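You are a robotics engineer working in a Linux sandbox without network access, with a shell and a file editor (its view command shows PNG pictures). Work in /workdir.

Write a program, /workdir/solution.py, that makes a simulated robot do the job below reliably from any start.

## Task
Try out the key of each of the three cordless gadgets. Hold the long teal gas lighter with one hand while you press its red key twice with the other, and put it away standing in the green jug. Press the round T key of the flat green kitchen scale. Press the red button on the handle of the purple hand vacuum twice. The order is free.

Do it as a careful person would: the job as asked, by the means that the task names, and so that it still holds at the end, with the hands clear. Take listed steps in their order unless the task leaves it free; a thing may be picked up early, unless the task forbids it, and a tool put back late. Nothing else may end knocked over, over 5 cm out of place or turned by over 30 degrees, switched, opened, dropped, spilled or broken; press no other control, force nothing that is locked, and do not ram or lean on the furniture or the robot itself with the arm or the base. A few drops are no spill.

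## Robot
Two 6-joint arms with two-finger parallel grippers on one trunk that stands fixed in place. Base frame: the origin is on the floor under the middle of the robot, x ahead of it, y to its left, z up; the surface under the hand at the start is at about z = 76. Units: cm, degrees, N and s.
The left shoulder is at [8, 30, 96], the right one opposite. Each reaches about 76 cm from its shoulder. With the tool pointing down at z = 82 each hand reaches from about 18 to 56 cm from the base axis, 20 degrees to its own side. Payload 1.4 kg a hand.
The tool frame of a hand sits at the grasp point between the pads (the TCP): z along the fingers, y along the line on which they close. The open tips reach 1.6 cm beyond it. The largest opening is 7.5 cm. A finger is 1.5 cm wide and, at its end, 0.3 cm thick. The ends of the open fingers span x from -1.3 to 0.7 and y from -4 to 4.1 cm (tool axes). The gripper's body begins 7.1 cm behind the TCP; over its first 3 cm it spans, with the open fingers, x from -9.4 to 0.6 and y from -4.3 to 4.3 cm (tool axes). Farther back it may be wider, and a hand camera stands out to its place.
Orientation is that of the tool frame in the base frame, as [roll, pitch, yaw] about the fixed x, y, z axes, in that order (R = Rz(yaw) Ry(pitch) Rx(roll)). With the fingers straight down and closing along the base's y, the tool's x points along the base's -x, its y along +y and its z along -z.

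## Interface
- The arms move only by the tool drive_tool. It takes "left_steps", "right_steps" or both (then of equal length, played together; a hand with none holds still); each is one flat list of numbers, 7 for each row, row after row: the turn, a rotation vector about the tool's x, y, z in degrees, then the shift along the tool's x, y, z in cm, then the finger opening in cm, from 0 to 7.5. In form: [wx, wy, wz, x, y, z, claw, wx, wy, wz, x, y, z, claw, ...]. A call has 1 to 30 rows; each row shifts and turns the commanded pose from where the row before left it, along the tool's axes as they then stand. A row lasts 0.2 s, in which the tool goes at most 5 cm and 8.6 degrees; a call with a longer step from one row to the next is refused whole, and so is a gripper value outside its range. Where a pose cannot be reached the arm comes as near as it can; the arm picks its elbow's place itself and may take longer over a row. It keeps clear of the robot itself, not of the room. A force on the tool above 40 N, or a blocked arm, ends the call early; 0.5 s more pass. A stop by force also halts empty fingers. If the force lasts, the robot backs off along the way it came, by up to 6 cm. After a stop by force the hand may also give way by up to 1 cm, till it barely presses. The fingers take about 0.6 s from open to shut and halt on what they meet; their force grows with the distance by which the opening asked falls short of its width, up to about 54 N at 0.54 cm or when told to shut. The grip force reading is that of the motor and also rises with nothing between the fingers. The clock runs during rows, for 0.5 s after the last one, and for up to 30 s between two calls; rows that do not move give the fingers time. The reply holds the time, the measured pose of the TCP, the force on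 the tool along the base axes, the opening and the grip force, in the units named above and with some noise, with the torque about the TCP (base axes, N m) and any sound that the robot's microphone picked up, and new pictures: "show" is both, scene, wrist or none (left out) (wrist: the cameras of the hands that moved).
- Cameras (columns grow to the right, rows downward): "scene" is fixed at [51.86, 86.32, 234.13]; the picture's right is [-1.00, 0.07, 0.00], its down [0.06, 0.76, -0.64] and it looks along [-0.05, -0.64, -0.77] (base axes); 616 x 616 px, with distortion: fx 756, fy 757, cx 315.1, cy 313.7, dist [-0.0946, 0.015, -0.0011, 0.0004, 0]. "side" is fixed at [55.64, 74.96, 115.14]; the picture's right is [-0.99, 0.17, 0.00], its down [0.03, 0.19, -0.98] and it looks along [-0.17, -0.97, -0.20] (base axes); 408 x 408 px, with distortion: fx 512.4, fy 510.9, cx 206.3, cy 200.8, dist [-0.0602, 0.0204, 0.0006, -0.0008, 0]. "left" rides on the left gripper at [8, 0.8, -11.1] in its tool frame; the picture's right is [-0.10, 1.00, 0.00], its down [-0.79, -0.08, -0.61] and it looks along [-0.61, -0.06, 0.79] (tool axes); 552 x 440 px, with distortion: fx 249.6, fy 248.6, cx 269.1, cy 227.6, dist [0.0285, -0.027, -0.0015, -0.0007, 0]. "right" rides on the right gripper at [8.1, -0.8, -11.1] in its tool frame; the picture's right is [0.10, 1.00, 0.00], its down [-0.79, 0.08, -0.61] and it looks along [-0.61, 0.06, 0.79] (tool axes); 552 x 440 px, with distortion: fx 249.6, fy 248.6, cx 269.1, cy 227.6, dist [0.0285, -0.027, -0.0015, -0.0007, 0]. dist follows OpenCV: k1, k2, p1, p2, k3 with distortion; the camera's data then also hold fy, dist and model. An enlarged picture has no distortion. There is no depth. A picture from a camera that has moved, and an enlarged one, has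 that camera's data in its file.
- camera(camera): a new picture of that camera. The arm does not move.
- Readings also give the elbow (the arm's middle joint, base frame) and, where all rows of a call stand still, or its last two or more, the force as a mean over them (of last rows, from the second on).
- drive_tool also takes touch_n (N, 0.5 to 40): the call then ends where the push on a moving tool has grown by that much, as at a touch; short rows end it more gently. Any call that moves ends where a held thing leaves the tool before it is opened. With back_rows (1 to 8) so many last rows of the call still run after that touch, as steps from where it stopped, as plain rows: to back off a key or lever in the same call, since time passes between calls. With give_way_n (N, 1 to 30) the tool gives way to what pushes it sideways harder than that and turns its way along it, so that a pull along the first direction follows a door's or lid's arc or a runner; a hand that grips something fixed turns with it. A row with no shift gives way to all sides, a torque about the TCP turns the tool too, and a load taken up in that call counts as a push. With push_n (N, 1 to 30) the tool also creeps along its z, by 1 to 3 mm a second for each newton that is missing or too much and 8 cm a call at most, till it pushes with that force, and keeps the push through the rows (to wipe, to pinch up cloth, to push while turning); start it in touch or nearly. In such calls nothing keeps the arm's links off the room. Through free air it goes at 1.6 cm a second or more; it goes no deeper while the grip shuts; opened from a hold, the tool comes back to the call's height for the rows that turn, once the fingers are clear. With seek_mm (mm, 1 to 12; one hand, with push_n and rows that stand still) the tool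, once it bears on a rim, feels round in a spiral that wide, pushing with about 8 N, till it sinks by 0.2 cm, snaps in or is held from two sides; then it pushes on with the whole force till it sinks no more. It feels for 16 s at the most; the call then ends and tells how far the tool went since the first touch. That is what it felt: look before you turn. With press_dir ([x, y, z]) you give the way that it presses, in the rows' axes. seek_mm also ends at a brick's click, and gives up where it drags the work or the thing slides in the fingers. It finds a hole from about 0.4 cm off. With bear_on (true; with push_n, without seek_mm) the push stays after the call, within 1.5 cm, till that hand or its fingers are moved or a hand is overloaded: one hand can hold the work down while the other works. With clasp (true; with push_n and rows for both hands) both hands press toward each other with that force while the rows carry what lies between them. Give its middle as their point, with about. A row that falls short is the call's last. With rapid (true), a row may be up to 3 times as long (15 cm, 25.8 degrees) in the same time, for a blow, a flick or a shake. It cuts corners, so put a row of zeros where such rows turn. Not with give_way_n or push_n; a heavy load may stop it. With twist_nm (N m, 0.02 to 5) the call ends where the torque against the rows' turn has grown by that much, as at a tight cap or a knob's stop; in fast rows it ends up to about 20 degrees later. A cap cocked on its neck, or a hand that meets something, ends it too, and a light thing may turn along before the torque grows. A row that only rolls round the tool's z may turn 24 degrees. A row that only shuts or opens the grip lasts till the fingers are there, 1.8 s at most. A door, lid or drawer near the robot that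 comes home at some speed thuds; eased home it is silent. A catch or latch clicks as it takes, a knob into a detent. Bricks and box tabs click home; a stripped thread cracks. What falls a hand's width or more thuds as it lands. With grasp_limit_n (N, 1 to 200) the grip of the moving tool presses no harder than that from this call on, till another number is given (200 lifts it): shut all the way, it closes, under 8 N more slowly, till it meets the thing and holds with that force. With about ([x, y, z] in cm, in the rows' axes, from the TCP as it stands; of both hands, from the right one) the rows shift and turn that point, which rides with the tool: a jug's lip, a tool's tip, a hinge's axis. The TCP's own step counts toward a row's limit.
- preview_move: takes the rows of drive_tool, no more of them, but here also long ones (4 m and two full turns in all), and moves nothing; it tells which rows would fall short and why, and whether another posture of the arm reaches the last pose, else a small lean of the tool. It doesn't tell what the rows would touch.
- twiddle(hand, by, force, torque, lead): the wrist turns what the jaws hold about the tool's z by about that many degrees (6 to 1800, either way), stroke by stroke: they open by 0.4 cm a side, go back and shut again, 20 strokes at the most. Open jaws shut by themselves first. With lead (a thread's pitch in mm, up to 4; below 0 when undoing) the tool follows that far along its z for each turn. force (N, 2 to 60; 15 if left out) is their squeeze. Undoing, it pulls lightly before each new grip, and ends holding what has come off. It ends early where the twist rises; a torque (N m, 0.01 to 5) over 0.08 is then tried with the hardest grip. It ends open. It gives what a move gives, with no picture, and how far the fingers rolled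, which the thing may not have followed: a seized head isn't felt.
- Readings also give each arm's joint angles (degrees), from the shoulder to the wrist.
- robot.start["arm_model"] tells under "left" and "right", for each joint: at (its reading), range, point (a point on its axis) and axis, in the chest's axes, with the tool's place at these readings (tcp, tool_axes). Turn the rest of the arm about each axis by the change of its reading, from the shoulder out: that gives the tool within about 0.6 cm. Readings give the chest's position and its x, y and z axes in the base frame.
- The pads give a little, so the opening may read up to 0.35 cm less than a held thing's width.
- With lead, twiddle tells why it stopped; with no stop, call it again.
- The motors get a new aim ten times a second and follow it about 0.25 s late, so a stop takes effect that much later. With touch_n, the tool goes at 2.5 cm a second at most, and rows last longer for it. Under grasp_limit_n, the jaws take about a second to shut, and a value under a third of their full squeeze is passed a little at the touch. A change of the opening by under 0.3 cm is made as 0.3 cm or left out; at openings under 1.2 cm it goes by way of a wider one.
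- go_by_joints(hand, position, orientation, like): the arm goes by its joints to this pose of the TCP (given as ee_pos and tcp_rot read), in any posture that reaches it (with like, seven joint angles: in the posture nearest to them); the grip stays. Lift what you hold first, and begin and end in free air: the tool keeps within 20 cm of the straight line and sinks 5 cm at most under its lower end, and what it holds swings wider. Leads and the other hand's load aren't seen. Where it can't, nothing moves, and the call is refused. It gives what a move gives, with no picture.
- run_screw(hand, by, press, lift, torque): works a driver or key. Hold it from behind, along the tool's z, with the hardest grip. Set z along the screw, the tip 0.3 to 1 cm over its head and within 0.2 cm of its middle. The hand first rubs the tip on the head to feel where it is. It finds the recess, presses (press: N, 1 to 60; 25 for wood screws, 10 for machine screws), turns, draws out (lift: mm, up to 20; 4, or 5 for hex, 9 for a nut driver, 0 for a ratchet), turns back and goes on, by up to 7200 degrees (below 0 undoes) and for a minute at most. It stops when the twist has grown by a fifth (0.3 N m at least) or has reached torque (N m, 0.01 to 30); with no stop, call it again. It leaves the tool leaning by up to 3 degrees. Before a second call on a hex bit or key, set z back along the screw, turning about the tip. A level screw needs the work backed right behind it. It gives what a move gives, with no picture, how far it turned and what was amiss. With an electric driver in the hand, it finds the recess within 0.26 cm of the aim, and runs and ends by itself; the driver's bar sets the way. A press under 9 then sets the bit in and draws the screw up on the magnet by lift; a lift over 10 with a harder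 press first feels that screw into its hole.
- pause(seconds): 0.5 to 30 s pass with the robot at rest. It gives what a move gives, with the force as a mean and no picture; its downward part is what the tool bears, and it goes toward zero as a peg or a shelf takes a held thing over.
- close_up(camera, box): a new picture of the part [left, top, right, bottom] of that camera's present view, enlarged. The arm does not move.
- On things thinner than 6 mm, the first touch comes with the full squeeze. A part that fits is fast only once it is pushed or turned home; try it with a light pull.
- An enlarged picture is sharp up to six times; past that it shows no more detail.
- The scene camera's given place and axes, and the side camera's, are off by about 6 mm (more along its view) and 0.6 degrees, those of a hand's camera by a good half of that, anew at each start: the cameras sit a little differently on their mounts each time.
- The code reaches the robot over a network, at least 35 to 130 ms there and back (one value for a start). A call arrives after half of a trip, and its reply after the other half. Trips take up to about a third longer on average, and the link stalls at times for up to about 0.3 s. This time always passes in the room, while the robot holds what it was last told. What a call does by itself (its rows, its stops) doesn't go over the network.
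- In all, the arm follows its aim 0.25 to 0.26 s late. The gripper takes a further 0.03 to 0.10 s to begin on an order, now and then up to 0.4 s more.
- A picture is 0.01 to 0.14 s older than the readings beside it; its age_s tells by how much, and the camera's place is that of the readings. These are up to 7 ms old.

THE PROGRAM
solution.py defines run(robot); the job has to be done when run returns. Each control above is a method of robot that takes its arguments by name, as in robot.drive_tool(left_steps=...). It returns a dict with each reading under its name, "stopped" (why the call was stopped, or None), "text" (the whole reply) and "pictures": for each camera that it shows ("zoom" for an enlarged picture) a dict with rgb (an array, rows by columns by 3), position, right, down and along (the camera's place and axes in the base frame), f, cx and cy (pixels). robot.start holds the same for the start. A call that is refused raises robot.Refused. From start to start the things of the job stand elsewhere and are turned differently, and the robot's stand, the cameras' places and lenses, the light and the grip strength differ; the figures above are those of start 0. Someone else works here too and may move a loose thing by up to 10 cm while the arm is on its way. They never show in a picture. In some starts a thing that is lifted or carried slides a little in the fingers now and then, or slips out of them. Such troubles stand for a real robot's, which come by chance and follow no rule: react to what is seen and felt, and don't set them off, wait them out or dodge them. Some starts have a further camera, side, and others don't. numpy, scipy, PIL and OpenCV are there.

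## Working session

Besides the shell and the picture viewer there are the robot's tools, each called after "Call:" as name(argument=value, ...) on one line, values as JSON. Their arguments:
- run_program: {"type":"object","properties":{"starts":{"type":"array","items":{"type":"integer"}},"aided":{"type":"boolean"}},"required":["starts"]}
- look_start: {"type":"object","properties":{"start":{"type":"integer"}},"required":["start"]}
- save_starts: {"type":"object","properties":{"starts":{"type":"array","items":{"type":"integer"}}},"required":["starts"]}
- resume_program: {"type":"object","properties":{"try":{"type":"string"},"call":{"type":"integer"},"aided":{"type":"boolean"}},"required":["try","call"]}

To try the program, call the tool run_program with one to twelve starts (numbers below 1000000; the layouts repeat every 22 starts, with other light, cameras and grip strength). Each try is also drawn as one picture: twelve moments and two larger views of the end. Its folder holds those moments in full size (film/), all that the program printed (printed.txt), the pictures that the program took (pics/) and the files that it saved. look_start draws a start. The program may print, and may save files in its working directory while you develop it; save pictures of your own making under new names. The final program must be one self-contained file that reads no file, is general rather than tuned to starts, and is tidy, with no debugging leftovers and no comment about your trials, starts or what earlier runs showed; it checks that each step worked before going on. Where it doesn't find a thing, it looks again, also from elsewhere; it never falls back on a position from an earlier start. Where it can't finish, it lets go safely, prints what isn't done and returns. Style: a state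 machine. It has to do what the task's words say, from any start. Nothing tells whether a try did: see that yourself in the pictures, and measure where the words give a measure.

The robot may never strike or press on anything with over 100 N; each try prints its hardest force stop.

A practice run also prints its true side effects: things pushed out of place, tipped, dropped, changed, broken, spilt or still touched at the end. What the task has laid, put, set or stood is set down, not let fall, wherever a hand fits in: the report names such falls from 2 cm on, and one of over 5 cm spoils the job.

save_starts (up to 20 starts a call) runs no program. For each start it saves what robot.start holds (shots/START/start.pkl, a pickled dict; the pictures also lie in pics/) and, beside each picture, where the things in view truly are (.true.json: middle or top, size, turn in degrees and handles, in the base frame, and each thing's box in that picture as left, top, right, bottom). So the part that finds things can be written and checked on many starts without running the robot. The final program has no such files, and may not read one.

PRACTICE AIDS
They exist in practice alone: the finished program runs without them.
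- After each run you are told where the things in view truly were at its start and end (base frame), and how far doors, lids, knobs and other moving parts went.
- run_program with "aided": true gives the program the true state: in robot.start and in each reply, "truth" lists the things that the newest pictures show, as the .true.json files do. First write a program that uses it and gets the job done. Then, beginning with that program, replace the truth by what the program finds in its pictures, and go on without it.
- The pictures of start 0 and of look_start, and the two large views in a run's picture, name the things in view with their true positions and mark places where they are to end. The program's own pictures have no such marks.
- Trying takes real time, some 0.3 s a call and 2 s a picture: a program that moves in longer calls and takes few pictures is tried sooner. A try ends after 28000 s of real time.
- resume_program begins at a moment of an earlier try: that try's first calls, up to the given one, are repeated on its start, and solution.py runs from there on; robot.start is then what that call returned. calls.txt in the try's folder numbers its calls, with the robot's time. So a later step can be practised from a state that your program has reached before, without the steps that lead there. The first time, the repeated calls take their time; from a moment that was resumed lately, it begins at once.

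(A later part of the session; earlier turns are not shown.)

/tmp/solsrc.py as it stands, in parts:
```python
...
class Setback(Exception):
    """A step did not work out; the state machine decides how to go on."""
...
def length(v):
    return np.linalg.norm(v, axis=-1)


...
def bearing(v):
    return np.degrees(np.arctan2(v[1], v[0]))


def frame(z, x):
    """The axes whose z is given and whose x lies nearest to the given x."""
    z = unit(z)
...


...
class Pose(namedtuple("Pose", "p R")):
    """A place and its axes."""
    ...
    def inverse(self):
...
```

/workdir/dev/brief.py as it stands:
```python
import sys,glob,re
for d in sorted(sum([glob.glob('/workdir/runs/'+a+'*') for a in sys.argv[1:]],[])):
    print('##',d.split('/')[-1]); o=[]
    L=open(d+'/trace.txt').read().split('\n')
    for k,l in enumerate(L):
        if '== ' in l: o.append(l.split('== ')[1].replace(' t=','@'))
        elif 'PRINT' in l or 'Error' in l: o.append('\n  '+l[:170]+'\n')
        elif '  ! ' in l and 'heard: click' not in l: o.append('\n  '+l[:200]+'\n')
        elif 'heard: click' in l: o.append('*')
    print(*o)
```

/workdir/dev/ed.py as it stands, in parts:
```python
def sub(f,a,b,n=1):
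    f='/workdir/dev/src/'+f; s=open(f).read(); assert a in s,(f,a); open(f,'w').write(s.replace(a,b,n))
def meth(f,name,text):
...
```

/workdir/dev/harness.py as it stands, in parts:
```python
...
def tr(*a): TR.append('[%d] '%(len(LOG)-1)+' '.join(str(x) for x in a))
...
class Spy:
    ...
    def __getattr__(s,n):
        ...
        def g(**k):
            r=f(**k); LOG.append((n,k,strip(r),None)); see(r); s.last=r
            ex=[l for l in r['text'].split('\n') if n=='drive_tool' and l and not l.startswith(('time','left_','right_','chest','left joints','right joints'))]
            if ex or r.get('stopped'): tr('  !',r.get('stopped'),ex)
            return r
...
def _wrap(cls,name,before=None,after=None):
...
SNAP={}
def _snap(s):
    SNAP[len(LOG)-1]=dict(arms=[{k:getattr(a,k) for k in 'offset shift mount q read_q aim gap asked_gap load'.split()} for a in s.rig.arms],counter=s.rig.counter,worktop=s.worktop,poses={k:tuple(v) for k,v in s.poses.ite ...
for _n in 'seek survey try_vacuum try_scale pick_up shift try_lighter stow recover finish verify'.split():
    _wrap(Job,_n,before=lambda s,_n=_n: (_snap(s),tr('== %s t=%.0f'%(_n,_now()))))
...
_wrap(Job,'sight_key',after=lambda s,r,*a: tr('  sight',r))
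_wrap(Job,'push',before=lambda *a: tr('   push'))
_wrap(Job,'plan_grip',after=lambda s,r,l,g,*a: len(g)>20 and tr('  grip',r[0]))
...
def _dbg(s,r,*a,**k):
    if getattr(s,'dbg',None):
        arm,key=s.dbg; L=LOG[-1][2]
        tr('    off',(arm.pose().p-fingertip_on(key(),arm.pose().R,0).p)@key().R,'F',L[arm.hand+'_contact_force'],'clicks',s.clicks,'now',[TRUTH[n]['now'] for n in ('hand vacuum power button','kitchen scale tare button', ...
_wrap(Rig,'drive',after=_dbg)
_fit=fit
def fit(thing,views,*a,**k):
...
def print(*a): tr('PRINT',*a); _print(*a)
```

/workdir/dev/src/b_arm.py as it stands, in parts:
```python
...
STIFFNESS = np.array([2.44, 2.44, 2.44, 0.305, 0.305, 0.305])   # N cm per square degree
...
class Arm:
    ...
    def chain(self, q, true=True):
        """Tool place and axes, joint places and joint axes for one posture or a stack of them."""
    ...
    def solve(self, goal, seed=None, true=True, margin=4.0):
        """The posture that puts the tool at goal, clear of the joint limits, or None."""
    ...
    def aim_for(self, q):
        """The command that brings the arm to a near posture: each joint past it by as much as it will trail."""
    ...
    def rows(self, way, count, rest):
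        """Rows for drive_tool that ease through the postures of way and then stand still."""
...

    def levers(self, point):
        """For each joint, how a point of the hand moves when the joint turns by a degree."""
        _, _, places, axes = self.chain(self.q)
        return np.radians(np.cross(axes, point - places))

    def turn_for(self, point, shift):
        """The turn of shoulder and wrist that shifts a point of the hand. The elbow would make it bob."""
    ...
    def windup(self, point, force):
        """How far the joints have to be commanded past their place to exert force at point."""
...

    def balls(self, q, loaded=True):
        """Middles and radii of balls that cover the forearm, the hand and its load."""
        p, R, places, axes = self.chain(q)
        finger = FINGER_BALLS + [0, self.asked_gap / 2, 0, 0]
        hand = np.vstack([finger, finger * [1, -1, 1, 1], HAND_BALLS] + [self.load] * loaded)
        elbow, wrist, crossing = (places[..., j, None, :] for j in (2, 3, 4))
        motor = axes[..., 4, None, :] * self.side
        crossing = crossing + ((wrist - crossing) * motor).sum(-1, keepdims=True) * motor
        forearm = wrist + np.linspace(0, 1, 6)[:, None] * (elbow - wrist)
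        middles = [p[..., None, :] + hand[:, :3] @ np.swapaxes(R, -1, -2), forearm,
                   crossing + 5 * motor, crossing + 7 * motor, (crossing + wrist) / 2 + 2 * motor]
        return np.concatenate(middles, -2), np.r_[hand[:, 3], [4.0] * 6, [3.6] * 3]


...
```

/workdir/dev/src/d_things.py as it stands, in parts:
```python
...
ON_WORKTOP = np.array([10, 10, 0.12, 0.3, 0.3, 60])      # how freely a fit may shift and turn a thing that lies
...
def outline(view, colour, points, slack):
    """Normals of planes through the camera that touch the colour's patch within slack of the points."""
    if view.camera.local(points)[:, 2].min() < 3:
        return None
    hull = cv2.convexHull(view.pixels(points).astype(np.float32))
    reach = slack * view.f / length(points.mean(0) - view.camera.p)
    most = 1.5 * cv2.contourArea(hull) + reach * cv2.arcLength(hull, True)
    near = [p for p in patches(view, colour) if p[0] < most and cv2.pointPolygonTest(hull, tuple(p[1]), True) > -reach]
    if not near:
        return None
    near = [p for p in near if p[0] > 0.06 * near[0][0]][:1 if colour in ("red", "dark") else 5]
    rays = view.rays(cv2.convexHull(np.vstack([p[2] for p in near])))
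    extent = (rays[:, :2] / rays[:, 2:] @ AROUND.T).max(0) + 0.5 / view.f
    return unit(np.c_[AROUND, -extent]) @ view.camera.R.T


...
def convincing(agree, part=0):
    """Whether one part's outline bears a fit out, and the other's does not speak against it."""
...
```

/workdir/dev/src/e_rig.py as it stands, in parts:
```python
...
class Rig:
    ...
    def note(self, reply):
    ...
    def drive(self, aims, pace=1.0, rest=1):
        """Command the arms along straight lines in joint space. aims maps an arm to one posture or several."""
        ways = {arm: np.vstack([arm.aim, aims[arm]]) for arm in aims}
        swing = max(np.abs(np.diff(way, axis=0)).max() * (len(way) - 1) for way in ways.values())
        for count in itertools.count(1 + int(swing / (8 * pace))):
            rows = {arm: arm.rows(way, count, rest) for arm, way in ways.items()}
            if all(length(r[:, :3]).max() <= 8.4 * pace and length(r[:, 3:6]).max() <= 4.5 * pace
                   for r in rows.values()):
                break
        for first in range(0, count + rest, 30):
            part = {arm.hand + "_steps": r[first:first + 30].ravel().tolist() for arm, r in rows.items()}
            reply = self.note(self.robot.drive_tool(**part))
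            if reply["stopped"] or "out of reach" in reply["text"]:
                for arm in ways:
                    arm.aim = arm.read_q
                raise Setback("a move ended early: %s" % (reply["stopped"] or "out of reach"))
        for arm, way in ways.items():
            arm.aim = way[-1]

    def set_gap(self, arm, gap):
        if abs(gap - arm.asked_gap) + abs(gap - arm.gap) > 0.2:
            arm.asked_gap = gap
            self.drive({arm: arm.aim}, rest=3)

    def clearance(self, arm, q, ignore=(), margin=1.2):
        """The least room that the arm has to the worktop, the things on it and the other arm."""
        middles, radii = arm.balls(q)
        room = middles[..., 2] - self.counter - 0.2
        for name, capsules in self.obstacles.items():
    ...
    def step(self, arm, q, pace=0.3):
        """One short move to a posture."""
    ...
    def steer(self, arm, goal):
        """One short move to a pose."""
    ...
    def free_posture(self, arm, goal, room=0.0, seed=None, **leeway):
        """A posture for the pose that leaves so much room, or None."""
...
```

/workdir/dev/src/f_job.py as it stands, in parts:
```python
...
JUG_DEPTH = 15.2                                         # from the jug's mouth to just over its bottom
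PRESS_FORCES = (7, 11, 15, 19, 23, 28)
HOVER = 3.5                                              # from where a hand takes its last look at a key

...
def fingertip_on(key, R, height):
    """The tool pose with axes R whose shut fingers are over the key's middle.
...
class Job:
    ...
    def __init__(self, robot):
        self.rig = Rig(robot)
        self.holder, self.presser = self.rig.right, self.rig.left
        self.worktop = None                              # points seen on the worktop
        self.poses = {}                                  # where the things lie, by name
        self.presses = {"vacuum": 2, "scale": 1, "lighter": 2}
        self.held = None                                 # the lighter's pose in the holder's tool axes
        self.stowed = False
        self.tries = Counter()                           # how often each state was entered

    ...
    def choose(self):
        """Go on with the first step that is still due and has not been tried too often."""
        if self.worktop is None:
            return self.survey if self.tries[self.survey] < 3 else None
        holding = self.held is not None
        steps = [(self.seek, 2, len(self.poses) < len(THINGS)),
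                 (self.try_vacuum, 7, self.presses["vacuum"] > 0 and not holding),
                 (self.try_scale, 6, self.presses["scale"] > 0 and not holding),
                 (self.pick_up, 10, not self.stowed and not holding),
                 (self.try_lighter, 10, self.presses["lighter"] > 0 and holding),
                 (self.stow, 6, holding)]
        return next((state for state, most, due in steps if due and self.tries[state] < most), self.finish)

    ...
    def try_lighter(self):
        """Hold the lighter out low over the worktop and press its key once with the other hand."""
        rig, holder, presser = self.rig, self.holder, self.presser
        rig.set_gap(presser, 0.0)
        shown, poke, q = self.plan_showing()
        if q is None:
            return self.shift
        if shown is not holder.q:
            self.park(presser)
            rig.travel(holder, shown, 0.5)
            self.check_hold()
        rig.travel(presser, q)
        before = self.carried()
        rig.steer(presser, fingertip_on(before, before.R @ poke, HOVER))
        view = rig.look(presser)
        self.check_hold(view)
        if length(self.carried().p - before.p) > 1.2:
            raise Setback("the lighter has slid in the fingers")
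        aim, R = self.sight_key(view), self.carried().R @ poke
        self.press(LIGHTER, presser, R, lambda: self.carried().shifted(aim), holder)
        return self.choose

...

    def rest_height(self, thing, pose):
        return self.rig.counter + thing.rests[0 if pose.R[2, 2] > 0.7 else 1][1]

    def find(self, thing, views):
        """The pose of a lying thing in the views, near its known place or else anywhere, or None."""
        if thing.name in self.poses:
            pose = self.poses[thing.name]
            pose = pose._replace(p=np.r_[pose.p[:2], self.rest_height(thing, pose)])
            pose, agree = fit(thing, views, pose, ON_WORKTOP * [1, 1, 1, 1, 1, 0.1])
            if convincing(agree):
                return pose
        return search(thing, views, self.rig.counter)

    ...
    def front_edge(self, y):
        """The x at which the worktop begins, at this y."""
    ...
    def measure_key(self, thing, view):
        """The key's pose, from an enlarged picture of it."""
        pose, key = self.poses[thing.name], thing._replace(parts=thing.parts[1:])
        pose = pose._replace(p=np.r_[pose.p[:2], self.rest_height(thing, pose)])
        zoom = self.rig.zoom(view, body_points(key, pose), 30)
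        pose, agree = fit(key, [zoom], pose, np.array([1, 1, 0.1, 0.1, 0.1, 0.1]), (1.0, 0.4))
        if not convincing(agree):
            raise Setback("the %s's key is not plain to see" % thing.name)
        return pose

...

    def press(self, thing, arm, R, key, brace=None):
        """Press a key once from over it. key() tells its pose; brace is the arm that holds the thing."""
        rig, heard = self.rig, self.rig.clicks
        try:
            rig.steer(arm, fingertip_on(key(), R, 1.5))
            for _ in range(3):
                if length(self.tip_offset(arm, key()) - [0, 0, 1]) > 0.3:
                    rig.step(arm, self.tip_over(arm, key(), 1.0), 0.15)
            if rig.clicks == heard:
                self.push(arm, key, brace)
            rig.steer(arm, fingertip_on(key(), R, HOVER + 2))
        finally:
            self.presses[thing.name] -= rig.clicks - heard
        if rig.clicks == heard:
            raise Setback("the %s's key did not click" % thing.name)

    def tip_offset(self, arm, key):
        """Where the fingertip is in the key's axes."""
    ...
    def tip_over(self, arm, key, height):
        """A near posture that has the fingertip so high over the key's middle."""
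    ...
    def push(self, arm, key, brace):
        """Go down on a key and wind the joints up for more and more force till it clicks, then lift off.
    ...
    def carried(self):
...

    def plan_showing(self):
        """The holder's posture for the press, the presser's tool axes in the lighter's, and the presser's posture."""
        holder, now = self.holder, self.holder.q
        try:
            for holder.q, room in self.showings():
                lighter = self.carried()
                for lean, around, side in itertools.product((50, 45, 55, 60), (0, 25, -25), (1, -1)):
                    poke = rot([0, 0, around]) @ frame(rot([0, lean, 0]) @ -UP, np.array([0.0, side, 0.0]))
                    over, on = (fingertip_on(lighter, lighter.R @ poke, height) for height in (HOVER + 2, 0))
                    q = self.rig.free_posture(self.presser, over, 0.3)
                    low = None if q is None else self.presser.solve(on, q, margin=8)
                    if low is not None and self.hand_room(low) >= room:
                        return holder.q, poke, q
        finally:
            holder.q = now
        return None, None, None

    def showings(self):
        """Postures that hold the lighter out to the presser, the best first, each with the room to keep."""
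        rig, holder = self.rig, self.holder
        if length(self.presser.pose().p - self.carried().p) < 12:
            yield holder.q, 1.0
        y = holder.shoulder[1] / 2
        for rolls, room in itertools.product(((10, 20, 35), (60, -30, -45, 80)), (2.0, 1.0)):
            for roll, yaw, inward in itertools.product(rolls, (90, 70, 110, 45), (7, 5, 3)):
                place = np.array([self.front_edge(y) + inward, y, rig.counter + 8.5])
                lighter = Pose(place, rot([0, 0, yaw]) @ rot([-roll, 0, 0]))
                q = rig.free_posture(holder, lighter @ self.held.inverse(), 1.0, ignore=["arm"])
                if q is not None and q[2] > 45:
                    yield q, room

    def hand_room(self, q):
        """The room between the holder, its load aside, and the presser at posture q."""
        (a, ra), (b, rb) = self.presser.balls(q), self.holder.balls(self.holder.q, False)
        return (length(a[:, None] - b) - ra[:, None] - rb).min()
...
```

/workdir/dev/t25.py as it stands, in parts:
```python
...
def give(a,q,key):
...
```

```bash
cd /workdir/dev; cat ed.py; cat > /tmp/e.py <<'E'
import sys; sys.path.insert(0,'/workdir/dev')
from ed import *
sub('e_rig.py','''        for first in range(0, count + rest, 30):
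            part = {arm.hand + "_steps": r[first:first + 30].ravel().tolist() for arm, r in rows.items()}
            reply = self.note(self.robot.drive_tool(**part))
            if reply["stopped"] or "out of reach" in reply["text"]:
                for arm in ways:
                    arm.aim = arm.read_q
                raise Setback("a move ended early: %s" % (reply["stopped"] or "out of reach"))
        for arm, way in ways.items():
            arm.aim = way[-1]
''','''        for first in range(0, count + rest, 30):
            self.play({arm: r[first:first + 30] for arm, r in rows.items()})
        for arm, way in ways.items():
            arm.aim = way[-1]

    def stroke(self, ways, ends):
        """Go out along the ways and back in a single call, so that no arm is left pressing."""
        self.play({arm: np.vstack([arm.rows(np.vstack([arm.aim, way]), 14, 1),
                                   arm.rows(np.vstack([way[::-1], ends[arm]]), 14, 1)]) for arm, way in ways.items()})
        for arm in ways:
            arm.aim = ends[arm]

    def play(self, rows):
        reply = self.note(self.robot.drive_tool(**{arm.hand + "_steps": rows[arm].ravel().tolist() for arm in rows}))
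        if reply["stopped"] or "out of reach" in reply["text"]:
            for arm in rows:
                arm.aim = arm.read_q
            raise Setback("a move ended early: %s" % (reply["stopped"] or "out of reach"))
''')
sub('b_arm.py','''    def levers(self, point):
        """For each joint, how a point of the hand moves when the joint turns by a degree."""
        _, _, places, axes = self.chain(self.q)
''','''    def levers(self, point, q=None):
        """For each joint, how a point of the hand moves when the joint turns by a degree."""
        _, _, places, axes = self.chain(self.q if q is None else q)
''')
sub('b_arm.py','''    def balls(self, q, loaded=True):''','''    def give(self, q, key):
        """How far the command has to lead the hand for each newton that it puts on a key."""
        levers = self.levers(key.p, q)
        return length(levers @ key.R[:, 2] / STIFFNESS @ levers)

    def balls(self, q, loaded=True):''')
sub('f_job.py','PRESS_FORCES = (7, 11, 15, 19, 23, 28)\n','FIRMER, FIRMEST = 4, 28                                  # a key that does not click is pressed harder, up to a limit\n')
sub('f_job.py','''        self.held = None                                 # the lighter's pose''','''        self.forces = {"vacuum": 7, "scale": 7, "lighter": 12}
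        self.held = None                                 # the lighter's pose''')
meth('f_job.py','press','''    def press(self, thing, arm, R, key, brace=None):
        """Press a key once from over it. key() tells its pose; brace is the arm that holds the thing."""
        rig, heard = self.rig, self.rig.clicks
        try:
            rig.steer(arm, fingertip_on(key(), R, 1.5))
            for _ in range(3):
                if length(self.tip_offset(arm, key()) - [0, 0, 1]) > 0.3:
                    rig.step(arm, self.tip_over(arm, key(), 1.0), 0.15)
            if rig.clicks == heard:
                self.push(arm, key(), self.forces[thing.name], brace)
            rig.steer(arm, fingertip_on(key(), R, HOVER + 2))
        finally:
            self.presses[thing.name] -= rig.clicks - heard
        if rig.clicks == heard:
            print("The %s's key did not click at %d N." % (thing.name, self.forces[thing.name]))
            self.forces[thing.name] = min(self.forces[thing.name] + FIRMER, FIRMEST)
''')
meth('f_job.py','push','''    def push(self, arm, key, force, brace):
        """Go down on a key, wind the soft joints up till they exert the force, and lift off again.

        It is all one stroke: a fingertip that lingers on a light key trembles and clicks it twice.
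        """
        touch, load = arm.aim_for(self.tip_over(arm, key, -0.2)), force * key.R[:, 2]
        ways = {arm: np.linspace(touch, touch + arm.windup(key.p, -load), 3)}
        ends = {arm: touch + arm.turn_for(key.p, 3.0 * key.R[:, 2])}
        if brace is not None:
            ways[brace], ends[brace] = np.linspace(brace.aim, brace.aim + brace.windup(key.p, load), 3), brace.aim
        self.rig.stroke(ways, ends)
''')
meth('f_job.py','plan_showing','''    def plan_showing(self):
        """The holder's posture for the press, the presser's tool axes in the lighter's, and the presser's posture."""
        holder, now = self.holder, self.holder.q
        try:
            for holder.q, room in self.showings():
                pokes = list(self.pokes(room))
                if pokes:
                    return holder.q, *min(pokes, key=lambda poke: self.presser.give(poke[1], self.carried()))
        finally:
            holder.q = now
        return None, None, None

    def pokes(self, room):
        """The presser's ways to the held lighter's key: its tool axes in the lighter's, and a posture over it."""
        lighter = self.carried()
        for lean, around, side in itertools.product((45, 50, 55), (0, 20, -20), (1, -1)):
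            poke = rot([0, 0, around]) @ frame(rot([0, lean, 0]) @ -UP, np.array([0.0, side, 0.0]))
            over, on = (fingertip_on(lighter, lighter.R @ poke, height) for height in (HOVER + 2, 0))
            q = self.rig.free_posture(self.presser, over, 0.3)
            low = None if q is None else self.presser.solve(on, q, margin=8)
            if low is not None and low[2] > 45 and self.hand_room(low) >= room:
                yield poke, q
''')
meth('f_job.py','showings','''    def showings(self):
        """Postures that hold the lighter out to the presser, the best first, each with the room to keep.

        The arms are stiffest when its key is turned halfway toward the robot.
        """
        rig, holder = self.rig, self.holder
        if length(self.presser.pose().p - self.carried().p) < 12:
            yield holder.q, 0.7
        y = 0.4 * holder.shoulder[1]
        for rolls, room in itertools.product(((50, 35), (20, 65, 5), (80, -15, -30, -45)), (1.8, 1.0)):
            for roll, inward, yaw in itertools.product(rolls, (7, 5, 3), (80, 95, 65, 110, 45)):
                place = np.array([self.front_edge(y) + inward, y, rig.counter + 8.5])
                lighter = Pose(place, rot([0, 0, yaw]) @ rot([-roll, 0, 0]))
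                q = rig.free_posture(holder, lighter @ self.held.inverse(), 1.0, ignore=["arm"])
                if q is not None and q[2] > 45:
                    yield q, room
''')
sub('f_job.py','(self.try_lighter, 10,','(self.try_lighter, 14,')
sub('f_job.py','(self.try_vacuum, 7,','(self.try_vacuum, 9,')
sub('f_job.py','(self.try_scale, 6,','(self.try_scale, 7,')
sub('d_things.py','''    reach = slack * view.f / length(points.mean(0) - view.camera.p)
''','''    scale = view.f / length(points.mean(0) - view.camera.p)
    reach = slack * scale
''')
sub('d_things.py','if p[0] > 0.06 * near[0][0]]','if p[0] > min(0.06 * near[0][0], 0.4 * scale ** 2)]')
sub('f_job.py','''            pose = self.poses[thing.name]
            pose = pose._replace(p=np.r_[pose.p[:2], self.rest_height(thing, pose)])
            pose, agree = fit(thing, views, pose, ON_WORKTOP * [1, 1, 1, 1, 1, 0.1])
            if convincing(agree):
                return pose''','''            known = self.resting(thing)
            pose, agree = fit(thing, views, known, ON_WORKTOP * [1, 1, 1, 1, 1, 0.1])
            if convincing(agree) or convincing(agree, -1) and length(pose.p - known.p) < 0.6:
                return pose''')
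meth('f_job.py','rest_height','''    def resting(self, thing):
        """The thing's known pose, at the height that it has when it lies on the worktop."""
        p, R = self.poses[thing.name]
        return Pose(np.r_[p[:2], self.rig.counter + thing.rests[0 if R[2, 2] > 0.7 else -1][1]], R)
''')
sub('f_job.py','''        pose, key = self.poses[thing.name], thing._replace(parts=thing.parts[1:])
        pose = pose._replace(p=np.r_[pose.p[:2], self.rest_height(thing, pose)])
''','''        pose, key = self.resting(thing), thing._replace(parts=thing.parts[1:])
''')
E
python3 /tmp/e.py && python3 - <<'E'
s=open('/workdir/dev/harness.py').read()
s=s.replace("""    if getattr(s,'dbg',None):""","""    if getattr(s,'dbg',None):""")
s=s.replace("""def _snap(s):
""","""def _snap(s):
    s.rig.dbg=None
""")
s=s.replace("_wrap(Rig,'drive',after=_dbg)","_wrap(Rig,'play',after=_dbg)")
s=s.replace("before=lambda *a: tr('   push'))","before=lambda s,arm,key,F,b: tr('   push',F,'give %.2f'%arm.give(arm.q,key),b and ('%.2f'%b.give(b.q,key),arm.q.round(),b.q.round())))")
s=s.replace("""'chest','left joints','right joints'))]""","""'chest','left joints','right joints','stops so far'))]""")
open('/workdir/dev/harness.py','w').write(s)
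E
export OMP_NUM_THREADS=1 OPENBLAS_NUM_THREADS=1; python3 mk.py harness.py; cat sim.py
```

```text
def sub(f,a,b,n=1):
    f='/workdir/dev/src/'+f; s=open(f).read(); assert a in s,(f,a); open(f,'w').write(s.replace(a,b,n))
def meth(f,name,text):
    "replace a method (text '' removes it)"
    import re
    f='/workdir/dev/src/'+f; s=open(f).read(); m=re.search(r'^( *)def %s\(.*?\n(?=\n*(\1def |\1# ---|def |class |[A-Z#])|\n*\Z)'%name,s,re.S|re.M); assert m,name
    open(f,'w').write(s[:m.start()]+(text.strip('\n')+'\n'+s[m.end():] if text else s[m.end():].lstrip('\n')))
"kinematic dry run of the planners on true layouts; start+1000*k = k-th random disturbance"
from S import *
class Fake:
    Refused=KeyError
    def __init__(s,st): s.start=st
def mkjob(n):
    i=n%1000; s,T=load(i); j=Job(Fake(s)); r=j.rig; r.counter=76
    for th in THINGS: j.remember(th,truepose(T,th))
    ex=T['kitchen scale']['centre'][0]-8.5; ys=np.random.RandomState(0).uniform(-60,20,600); edge=lambda y:ex+(y-5)*.087
    j.worktop=np.c_[edge(ys)+np.random.RandomState(1).uniform(0.3,25,600),ys,76+0*ys]
    j.moved=''
    if n>=1000:
        rs=np.random.RandomState(n); th=[LIGHTER,JUG][n//1000%2]; P=j.poses[th.name]
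        for _ in range(200):
            Q=Pose(P.p+rs.uniform(4,10)*heading(rs.uniform(0,360)),rot(UP*rs.uniform(-8,8))@P.R)
            B=np.vstack([np.c_[np.linspace(Q.at(a),Q.at(b),6),[x]*6] for a,b,x in th.bulk])
            gap=min((length(B[:,:3]-a-np.clip((B[:,:3]-a)@(b-a)/((b-a)@(b-a)),0,1)[:,None]*(b-a))-x-B[:,3]).min() for k,c in r.obstacles.items() if k!=th.name for a,b,x in c)
            foot=B[:6]
            if gap>1 and (foot[:,0]-foot[:,3]>edge(foot[:,1])).all() and (B[:,0]+B[:,3]<edge(B[:,1])+33).all() and Q.p[1]>-60: j.remember(th,Q); j.moved='%s%s'%(th.name,(Q.p-P.p)[:2].round()); break
    for a in r.arms: a.q=a.aim=np.r_[0,a.home[1:4],90,0]+RAISE
    return j,T
def dry(i,roll=0):
    j,T=mkjob(i); r=j.rig; o=[j.moved]; t=time.time(); H=j.holder; ok=True
    if roll: P=j.poses['lighter']; R=P.R@rot([roll,0,0]); j.remember(LIGHTER,Pose(np.r_[(P.p-R@[0,0,-2.3])[:2],77.2],R))
    try:
        for th,a in((VACUUM,r.right),(SCALE,r.left)):
            a.asked_gap=0; R,q=j.plan_poke(a,j.poses[th.name]); assert r.route(a,q)
        H.asked_gap=OPENING
        for k in range(4):
            g,q=j.plan_grip(j.poses['lighter'],WORKING_GRIPS+SHIFTING_GRIPS,(1.2,.5,-.2)); o.append(g and tuple(g)); assert g,'no grip'; assert r.route(H,q),'no route to grip'
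            P=j.grip_pose(j.poses['lighter'],g,0); j.hold(between_pads(P.inverse()@j.poses['lighter'])); H.q=q; H.asked_gap=2.4
            if g in WORKING_GRIPS: break
            l,q=j.plan_laying([WORKING_GRIPS[:1], WORKING_GRIPS[2::3], SHIFTING_GRIPS[:4], []]); o.append('lay%s%.0f'%(l.p[:2].round(),bearing(l.R[:,0]))); j.hold(None); j.remember(LIGHTER,l); H.asked_gap=OPENING; H.q=np.r_[0,H.home[1:4],90,0]+RAISE
        else: assert 0,'endless shift'
        sh,poke,q=j.plan_showing(); assert q is not None,'no showing'; assert r.route(H,sh),'no route to show'; H.q=sh; c=j.carried(); o.append('show yaw%.0f nx%.2f poke%s'%(bearing(c.R[:,0]),c.R[0,2],poke[:,2].round(1))); assert r.route(r.left,q),'no route to poke'
        plan,e=j.plan_stowing(); assert r.route(H,e),'no route to entry'; H.q=e; o.append('stow %.0f %d'%(plan[0]-bearing(j.poses['jug'].p-H.shoulder),plan[1]))
        assert r.vantage(r.left,j.poses['jug'].at([[0,0,-8],[0,0,0],[0,0,20]])) is not None,'no watcher'
    except (Setback,AssertionError) as e: o.append(repr(e)); ok=False
    return ok,'%d '%i+' '.join(map(str,o))+' %.0fs'%(time.time()-t)
if __name__=='__main__':
  for i in map(int,sys.argv[1:]) if sys.argv[1:] else range(22): print(dry(i)[1])
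```

```bash
cd /workdir/dev; export OMP_NUM_THREADS=1 OPENBLAS_NUM_THREADS=1; python3 - <<'E'
s=open('sim.py').read()
s=s.replace("sh,poke,q=j.plan_showing();","r.left.asked_gap=0; sh,poke,q=j.plan_showing();").replace("""o.append('show yaw%.0f nx%.2f poke%s'%(bearing(c.R[:,0]),c.R[0,2],poke[:,2].round(1)))""","""o.append('show yaw%.0f nx%.2f poke%s give %.2f %.2f'%(bearing(c.R[:,0]),c.R[0,2],poke[:,2].round(1),r.left.give(q,c),H.give(sh,c)))""")
open('sim.py','w').write(s)
E
(python3 sim.py 0 1 2 3 4 5 6 7 8 9 10 > /tmp/a.txt &  python3 sim.py 11 12 13 14 15 16 17 18 19 20 21 > /tmp/b.txt; wait); cat /tmp/a.txt /tmp/b.txt
```

```text
0  (20, 10, 1, 2.5) show yaw80 nx-0.75 poke[-0.8  0.  -0.6] give 0.69 0.39 stow 0 8 1s
1  (25, 5, 1, 2.5) show yaw80 nx-0.75 poke[-0.7  0.3 -0.6] give 0.64 0.38 stow 0 8 0s
2  (10, 10, -1, -1.5) lay[ 47. -24.]85 (30, 0, 1, 2.5) show yaw80 nx-0.75 poke[-0.7  0.2 -0.7] give 0.61 0.40 stow 0 8 2s
3  (30, 0, 1, 2.5) show yaw80 nx-0.75 poke[-0.7  0.2 -0.7] give 0.63 0.42 stow 0 8 1s
4  (10, 0, 1, 2.5) lay[ 44. -20.]85 (30, 0, 1, 2.5) show yaw80 nx-0.75 poke[-0.7  0.2 -0.7] give 0.61 0.40 stow 0 8 3s
5  (30, 0, 1, 2.5) show yaw80 nx-0.75 poke[-0.7  0.2 -0.7] give 0.63 0.42 stow 0 8 1s
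6  (10, 0, -1, 2.5) lay[ 50. -26.]100 (30, 0, 1, 2.5) show yaw80 nx-0.75 poke[-0.7  0.2 -0.7] give 0.63 0.43 stow 0 8 2s
7  (25, 0, 1, 2.5) show yaw80 nx-0.75 poke[-0.7  0.3 -0.6] give 0.66 0.41 stow 0 8 1s
8  (20, 0, 1, 2.5) show yaw80 nx-0.75 poke[-0.8  0.  -0.6] give 0.69 0.39 stow 0 8 0s
9  (0, 0, 1, 2.5) lay[ 46. -22.]-95 (30, 0, 1, 2.5) show yaw80 nx-0.75 poke[-0.7  0.2 -0.7] give 0.63 0.43 stow 0 8 4s
10  (25, 5, 1, 2.5) show yaw80 nx-0.75 poke[-0.7  0.3 -0.6] give 0.66 0.41 stow 0 8 1s
11  (10, 0, 1, 2.5) lay[ 52. -22.]85 (30, 0, 1, 2.5) show yaw80 nx-0.75 poke[-0.7  0.2 -0.7] give 0.63 0.43 stow 0 8 3s
12  (30, 0, 1, 2.5) show yaw80 nx-0.75 poke[-0.7  0.2 -0.7] give 0.63 0.43 stow 0 8 1s
13  (25, 0, 1, 2.5) show yaw80 nx-0.75 poke[-0.7  0.3 -0.6] give 0.66 0.41 stow 0 8 0s
14  (-30, 0, 1, 2.5) lay[ 52. -24.]-80 (30, 0, 1, 2.5) show yaw80 nx-0.75 poke[-0.7  0.2 -0.7] give 0.62 0.43 stow 0 8 4s
15  (20, 5, 1, 2.5) show yaw80 nx-0.75 poke[-0.8  0.  -0.6] give 0.69 0.39 stow 0 8 0s
16  (-30, 0, -1, -1.5) lay[ 47. -22.]85 (30, 0, 1, 2.5) show yaw80 nx-0.75 poke[-0.7  0.2 -0.7] give 0.61 0.40 stow 0 8 3s
17  (30, 0, 1, 2.5) show yaw80 nx-0.75 poke[-0.7  0.2 -0.7] give 0.61 0.40 stow 0 8 0s
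18  (-10, 0, 1, 2.5) lay[ 50. -24.]100 (30, 0, 1, 2.5) show yaw80 nx-0.75 poke[-0.7  0.2 -0.7] give 0.63 0.43 stow 0 8 3s
19  (30, 0, 1, 2.5) show yaw80 nx-0.75 poke[-0.7  0.2 -0.7] give 0.61 0.40 stow 0 8 0s
20  (10, 0, -1, 2.5) lay[ 53. -22.]70 (30, 0, 1, 2.5) show yaw80 nx-0.75 poke[-0.7  0.  -0.7] give 0.68 0.46 stow 0 8 3s
21  (25, 0, 1, 2.5) show yaw80 nx-0.75 poke[-0.7  0.3 -0.6] give 0.66 0.41 stow 0 8 0s
```

Call:
run_program(starts=[0,3], aided=true)

```text
start 0: the program ran to its end; ended at 281 s after 157 calls; force stops 0; side effects: none; picture: runs/019_start0/film.png
truly, at the start (base frame, cm): gas lighter middle [51.7, -24.2, 77.5], turned 107.0 degrees; lighter trigger middle [52.9, -28.0, 79.4], slid to -0.0 (shut 0.0, open 0.4); jug middle [62.3, -54.8, 84.0], turned 72.0 degrees; kitchen scale tare button middle [47.5, 1.9, 77.4], slid to -0.0 (shut 0.0, open 0.2); hand vacuum power button middle [66.3, -25.6, 91.2], slid to -0.0 (shut 0.0, open 0.2); capsule lid middle [59.0, 38.3, 100.1], turned to -0.0 degrees (shut 0.0, open 100.0); coffee machine middle [65.7, 37.7, 87.6], turned -95.0 degrees; hand vacuum middle [67.0, -17.6, 83.6], turned -95.0 degrees; coffee key middle [68.1, 33.9, 96.5], slid to -0.0 (shut 0.0, open 0.4); kitchen scale middle [54.0, 5.3, 76.6], turned -95.0 degrees; water tank middle [75.7, 36.7, 86.7], turned -95.0 degrees; coffee machine cord middle [76.4, 27.6, 77.4]; toaster cancel button middle [63.1, 61.1, 79.8], slid to -0.0 (shut 0.0, open 0.2); coffee machine plug middle [81.0, 22.7, 86.0], turned -98.0 degrees; toaster browning dial middle [69.0, 60.1, 79.8], turned to 100.0 degrees (shut 0.0, open 250.0); sixth sideboard door middle [46.5, -17.4, 46.5], turned to 0.0 degrees (shut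 0.0, open 95.0)
truly, at the end (base frame, cm): gas lighter middle [63.0, -52.5, 88.0], turned -23.0 degrees; lighter trigger middle [60.1, -51.4, 91.2], slid to -0.0 (shut 0.0, open 0.4); jug middle [62.3, -54.8, 84.0], turned 72.0 degrees; kitchen scale tare button middle [47.5, 1.9, 77.4], slid to -0.0 (shut 0.0, open 0.2); hand vacuum power button middle [66.3, -25.6, 91.2], slid to -0.0 (shut 0.0, open 0.2); capsule lid middle [59.0, 38.3, 100.1], turned to -0.0 degrees (shut 0.0, open 100.0); coffee key middle [68.1, 33.9, 96.5], slid to -0.0 (shut 0.0, open 0.4); coffee machine middle [65.7, 37.7, 87.6], turned -95.0 degrees; hand vacuum middle [67.0, -17.6, 83.6], turned -95.0 degrees; kitchen scale middle [54.0, 5.3, 76.6], turned -95.0 degrees; water tank middle [75.7, 36.7, 86.7], turned -95.0 degrees
truly, parts that move: lighter trigger slides from 0 (shut) to 4 (open) mm: -0 at the start, -0 to -0 on the way, -0 at the end; kitchen scale tare button slides from 0 (shut) to 2 (open) mm: -0 at the start, -0 to -0 on the way, -0 at the end; hand vacuum power button slides from 0 (shut) to 2 (open) mm: -0 at the start, -0 to -0 on the way, -0 at the end; capsule lid turns from 0 (shut) to 100 (open) degrees: -0 at the start, -0 to -0 on the way, -0 at the end; coffee key slides from 0 (shut) to 4 (open) mm: -0 at the start, -0 to -0 on the way, -0 at the end; toaster cancel button slides from 0 (shut) to 2 (open) mm: -0 at the start, -0 to -0 on the way, -0 at the end; toaster browning dial turns from 0 (shut) to 250 (open) degrees: 100 at the start, 100 to 100 on the way, 100 at the end; sixth sideboard door turns from 0 (shut) to 95 (open) degrees: 0 at the start, 0 to 0 on the way, 0 at the end

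start 3: the program ran to its end; ended at 285 s after 161 calls; force stops 0; side effects: none; picture: runs/019_start3/film.png
truly, at the start (base frame, cm): gas lighter middle [53.3, -30.5, 77.5], turned -71.0 degrees; lighter trigger middle [52.0, -26.7, 79.4], slid to -0.0 (shut 0.0, open 0.4); jug middle [49.7, -52.3, 84.0], turned 4.0 degrees; kitchen scale tare button middle [47.5, -1.1, 77.4], slid to -0.0 (shut 0.0, open 0.2); hand vacuum power button middle [66.3, -28.6, 91.2], slid to -0.0 (shut 0.0, open 0.2); capsule lid middle [59.0, 38.3, 100.1], turned to -0.0 degrees (shut 0.0, open 100.0); right larder door middle [4.5, -78.7, 99.4], turned to 0.0 degrees (shut 0.0, open 88.0); coffee machine middle [65.7, 37.7, 87.6], turned -95.0 degrees; kitchen scale middle [54.0, 2.3, 76.6], turned -95.0 degrees; water tank middle [75.7, 36.7, 86.7], turned -95.0 degrees; coffee machine cord middle [76.4, 27.6, 77.4]; toaster cancel button middle [63.1, 61.1, 79.8], slid to -0.0 (shut 0.0, open 0.2); coffee machine plug middle [81.0, 22.7, 86.0], turned -98.0 degrees; toaster browning dial middle [69.0, 60.1, 79.8], turned to 100.0 degrees (shut 0.0, open 250.0); fifth sideboard door middle [50.0, 19.7, 46.5], turned to 0.0 degrees (shut 0.0, open 95.0); pea can middle [22.2, -89.5, 123.4], turned -175.0 degrees
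truly, at the end (base frame, cm): gas lighter middle [51.8, -51.8, 88.0], turned -25.0 degrees; lighter trigger middle [48.9, -50.6, 91.2], slid to -0.0 (shut 0.0, open 0.4); jug middle [49.7, -52.3, 84.0], turned 4.0 degrees; kitchen scale tare button middle [47.5, -1.1, 77.4], slid to -0.0 (shut 0.0, open 0.2); hand vacuum power button middle [66.3, -28.6, 91.2], slid to -0.0 (shut 0.0, open 0.2); capsule lid middle [59.0, 38.3, 100.1], turned to -0.0 degrees (shut 0.0, open 100.0); coffee key middle [68.1, 33.9, 96.5], slid to -0.0 (shut 0.0, open 0.4); coffee machine middle [65.7, 37.7, 87.6], turned -95.0 degrees; hand vacuum middle [67.0, -20.6, 83.6], turned -95.0 degrees; kitchen scale middle [54.0, 2.3, 76.6], turned -95.0 degrees; water tank middle [75.7, 36.7, 86.7], turned -95.0 degrees
truly, parts that move: lighter trigger slides from 0 (shut) to 4 (open) mm: -0 at the start, -0 to -0 on the way, -0 at the end; kitchen scale tare button slides from 0 (shut) to 2 (open) mm: -0 at the start, -0 to -0 on the way, -0 at the end; hand vacuum power button slides from 0 (shut) to 2 (open) mm: -0 at the start, -0 to -0 on the way, -0 at the end; capsule lid turns from 0 (shut) to 100 (open) degrees: -0 at the start, -0 to -0 on the way, -0 at the end; right larder door turns from 0 (shut) to 88 (open) degrees: 0 at the start, 0 to 0 on the way, 0 at the end; toaster cancel button slides from 0 (shut) to 2 (open) mm: -0 at the start, -0 to -0 on the way, -0 at the end; toaster browning dial turns from 0 (shut) to 250 (open) degrees: 100 at the start, 100 to 100 on the way, 100 at the end; fifth sideboard door turns from 0 (shut) to 95 (open) degrees: 0 at the start, 0 to 0 on the way, 0 at the end
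```

```bash
cd /workdir/dev; python3 brief.py 019; for s in 0 3; do sed -n '/== try_lighter/,/== stow/p' ../runs/019_start$s/trace.txt | grep -v "fit " | cut -c1-190; done
```

```text
## 019_start0
survey@0 try_vacuum@38 * try_vacuum@67 * try_scale@86 * pick_up@112 try_lighter@156 * try_lighter@189 * stow@207 verify@266 finish@272
## 019_start3
survey@0 try_vacuum@38 * try_vacuum@67 * try_scale@84 * pick_up@109 try_lighter@146 * try_lighter@196 * stow@216 verify@271 finish@276
[86] == try_lighter t=156
[91]   hold [2.64 0.04 0.19] [  0.15 -19.8   -0.17] gap 2.34 lighter [ 53.7  -12.15  83.97] yaw 92 up [-0.77  0.01  0.64] | err [ 0.3   0.11 -0.28] true (88.0, 51)
[97]   hold [2.65 0.02 0.29] [  1.37 -21.88  -0.43] gap 2.34 lighter [ 53.75 -12.12  83.9 ] yaw 90 up [-0.75  0.04  0.66] | err [ 0.36  0.05 -0.25] true (88.0, 51)
[98]   sight [ 0.02 -0.34  0.34]
[99]     off [-0.05 -0.2   1.38] F [-4.3, 1.9, 0.3] clicks 3 now [-0.0, -0.0, -0.0]
[100]     off [-0.16 -0.29  0.99] F [-2.6, 1.8, 1.4] clicks 3 now [-0.0, -0.0, -0.0]
[101]     off [0.03 0.12 0.96] F [-0.7, 0.8, 1.7] clicks 3 now [-0.0, -0.0, -0.0]
[101]    push 12 give 0.61 ('0.36', array([32., 57., 65.,  8., 55.,  5.]), array([  9.,  31., 127., -35.,  78.,  91.]))
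[102]   ! None ['heard: click']
[102]     off [0.23 0.7  1.82] F [5.1, -2.6, -1.1] clicks 4 now [-0.0, -0.0, -0.0]
[103]     off [ 3.01 -1.13  4.06] F [5.0, -2.3, -0.7] clicks 4 now [-0.0, -0.0, -0.0]
[103] == try_lighter t=189
[109]   hold [ 2.65 -0.04  0.25] [  1.93 -22.51  -0.34] gap 2.34 lighter [ 53.63 -12.08  83.54] yaw 90 up [-0.74  0.06  0.67] | err [ 0.24  0.29 -0.21] true (88.0, 50)
[110]   sight [ 0.07 -0.57  0.29]
[111]     off [ 0.06 -0.12  1.42] F [-5.3, 4.5, -0.1] clicks 4 now [-0.0, -0.0, -0.0]
[112]     off [-0.08 -0.02  1.02] F [-3.9, 1.8, 1.0] clicks 4 now [-0.0, -0.0, -0.0]
[112]    push 12 give 0.58 ('0.36', array([35., 54., 68.,  8., 67.,  7.]), array([  9.,  31., 127., -35.,  78.,  91.]))
[113]   ! None ['heard: click']
[113]     off [0.2  0.47 1.85] F [5.9, -4.1, -1.2] clicks 5 now [-0.0, -0.0, -0.0]
[114]     off [ 2.66 -0.68  4.28] F [5.0, -4.2, -1.7] clicks 5 now [-0.0, -0.0, -0.0]
[114] == stow t=207
[85] == try_lighter t=146
[92]   hold [2.75 0.02 0.46] [ -1.18 -28.86  -0.26] gap 2.32 lighter [ 53.52 -12.57  83.52] yaw 83 up [-0.75  0.07  0.66] | err [ 0.12  0.07 -0.05] true (80.0, 48)
[98]   hold [ 2.78 -0.06  0.59] [  1.04 -32.53  -1.37] gap 2.32 lighter [ 53.65 -12.56  83.45] yaw 82 up [-0.72  0.13  0.68] | err [ 0.24  0.08 -0.11] true (80.0, 48)
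[99]   sight [ 0.02 -0.56  0.26]
[100]     off [-0.08  0.03  1.64] F [-7.4, 3.9, 1.1] clicks 3 now [-0.0, -0.0, -0.0]
[101]     off [-0.15 -0.53  1.01] F [-4.1, 3.3, 0.4] clicks 3 now [-0.0, -0.0, -0.0]
[102]     off [ 0.02 -0.07  1.03] F [-0.1, 0.2, 1.6] clicks 3 now [-0.0, -0.0, -0.0]
[102]    push 12 give 0.55 ('0.44', array([36., 61., 52., 23., 65., -0.]), array([  5.,  38., 123., -34.,  69., 103.]))
[103]   ! None ['heard: click']
[103]     off [0.45 0.75 1.62] F [6.7, -4.8, -0.7] clicks 4 now [-0.0, -0.0, -0.0]
[104]     off [ 2.57 -0.74  4.25] F [6.7, -3.5, 0.3] clicks 4 now [-0.0, -0.0, -0.0]
[104] == try_lighter t=196
[110]   hold [ 2.72 -0.    0.58] [  1.37 -32.91  -1.31] gap 2.32 lighter [ 53.7  -12.82  83.18] yaw 81 up [-0.71  0.15  0.69] | err [ 0.08  0.21 -0.09] true (79.0, 48)
[111]   sight [ 0.08 -0.69  0.21]
[112]     off [ 0.06 -0.21  1.51] F [-6.2, 4.6, 0.7] clicks 4 now [-0.0, -0.0, -0.0]
[113]     off [-0.19 -0.18  0.86] F [1.5, -0.7, 0.8] clicks 4 now [-0.0, -0.0, -0.0]
[114]     off [0.07 0.32 0.88] F [0.4, -0.5, -0.7] clicks 4 now [-0.0, -0.0, -0.0]
[115]     off [0.02 0.11 0.97] F [-3.0, 2.4, -1.1] clicks 4 now [-0.0, -0.0, -0.0]
[115]    push 12 give 0.55 ('0.44', array([35., 64., 48., 25., 63., -0.]), array([  5.,  38., 124., -34.,  69., 103.]))
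[116]   ! None ['heard: click']
[116]     off [0.37 0.89 1.7 ] F [0.0, -0.7, -1.2] clicks 5 now [-0.0, -0.0, -0.0]
[117]     off [ 2.63 -0.73  4.24] F [5.5, -4.4, -0.9] clicks 5 now [-0.0, -0.0, -0.0]
[117] == stow t=216
```

```bash
cd /workdir/dev; cat > /tmp/e.py <<'E'
import sys; sys.path.insert(0,'/workdir/dev')
from ed import *
meth('e_rig.py','stroke','''    def stroke(self, ways, ends, count):
        """Go out along the ways, then back to the ends in so many rows, all in a single call."""
        self.play({arm: np.vstack([arm.rows(np.vstack([arm.aim, way]), 16, 1),
                                   arm.rows(np.vstack([way[-1], ends[arm]]), count, 0)]) for arm, way in ways.items()})
        for arm in ways:
            arm.aim = ends[arm]
''')
sub('f_job.py','FIRMER, FIRMEST = 4, 28                                  # a key that does not click is pressed harder, up to a limit\n',
'''FIRMER, FIRMEST = 4, 26                                  # a key that does not click is pressed harder, up to a limit
LONGEST_LEAD = 8.0                                       # a call may leave the command so far beyond the hand
''')
meth('f_job.py','press','''    def press(self, thing, arm, R, key, brace=None):
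        """Press a key once from over it. key() tells its pose; brace is the arm that holds the thing."""
        rig, heard, force = self.rig, self.rig.clicks, self.forces[thing.name]
        try:
            rig.steer(arm, fingertip_on(key(), R, 1.5))
            for _ in range(3):
                if length(self.tip_offset(arm, key()) - [0, 0, 1]) > 0.3:
                    rig.step(arm, self.tip_over(arm, key(), 1.0), 0.15)
            on_key = rig.clicks > heard or self.push(arm, key, force, brace)
            rig.steer(arm, fingertip_on(key(), R, HOVER + 2))
        finally:
            self.presses[thing.name] -= rig.clicks - heard
        if rig.clicks == heard:
            self.forces[thing.name] = min(force + FIRMER * on_key, FIRMEST)
            raise Setback("the %s's key %s" % (thing.name, "needs more than %d N" % force if on_key else "was missed"))
''')
meth('f_job.py','push','''    def push(self, arm, key, force, brace):
        """Go down on a key, wind the soft joints up for the force and lift off; tell whether the tip stayed on it.

        Touch and push are one stroke: a fingertip that lingers on a light key trembles and clicks it twice.
        """
        place, normal = key().p, key().R[:, 2]
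        slack, per_newton = {arm: arm.aim_for(self.tip_over(arm, key(), -0.2))}, {arm: arm.windup(place, -normal)}
        if brace is not None:
            slack[brace], per_newton[brace] = brace.aim, brace.windup(place, normal)
        kept, lift = min(force, LONGEST_LEAD / arm.give(arm.q, key())), arm.turn_for(place, 3.0 * normal)
        self.rig.stroke({a: slack[a] + np.outer([0, force / 2, force], per_newton[a]) for a in slack},
                        {a: slack[a] + kept * per_newton[a] for a in slack}, 1 + int((force - kept) / 2))
        offset = self.tip_offset(arm, key())
        self.rig.drive({a: [slack[a], slack[a] + lift * (a is arm)] for a in slack}, 0.4)
        return offset[2] > -2.0 and length(offset[:2]) < 1.2
''')
E
python3 /tmp/e.py; sed -i "s/arm.give(arm.q,key),b and ('%.2f'%b.give(b.q,key)/arm.give(arm.q,key()),b and ('%.2f'%b.give(b.q,key())/" harness.py; grep -n "'push'" harness.py; python3 mk.py harness.py; python3 -c "import ast;ast.parse(open('../solution.py').read())"
```

```text
63:_wrap(Job,'push',before=lambda s,arm,key,F,b: tr('   push',F,'give %.2f'%arm.give(arm.q,key()),b and ('%.2f'%b.give(b.q,key()),arm.q.round(),b.q.round())))
```

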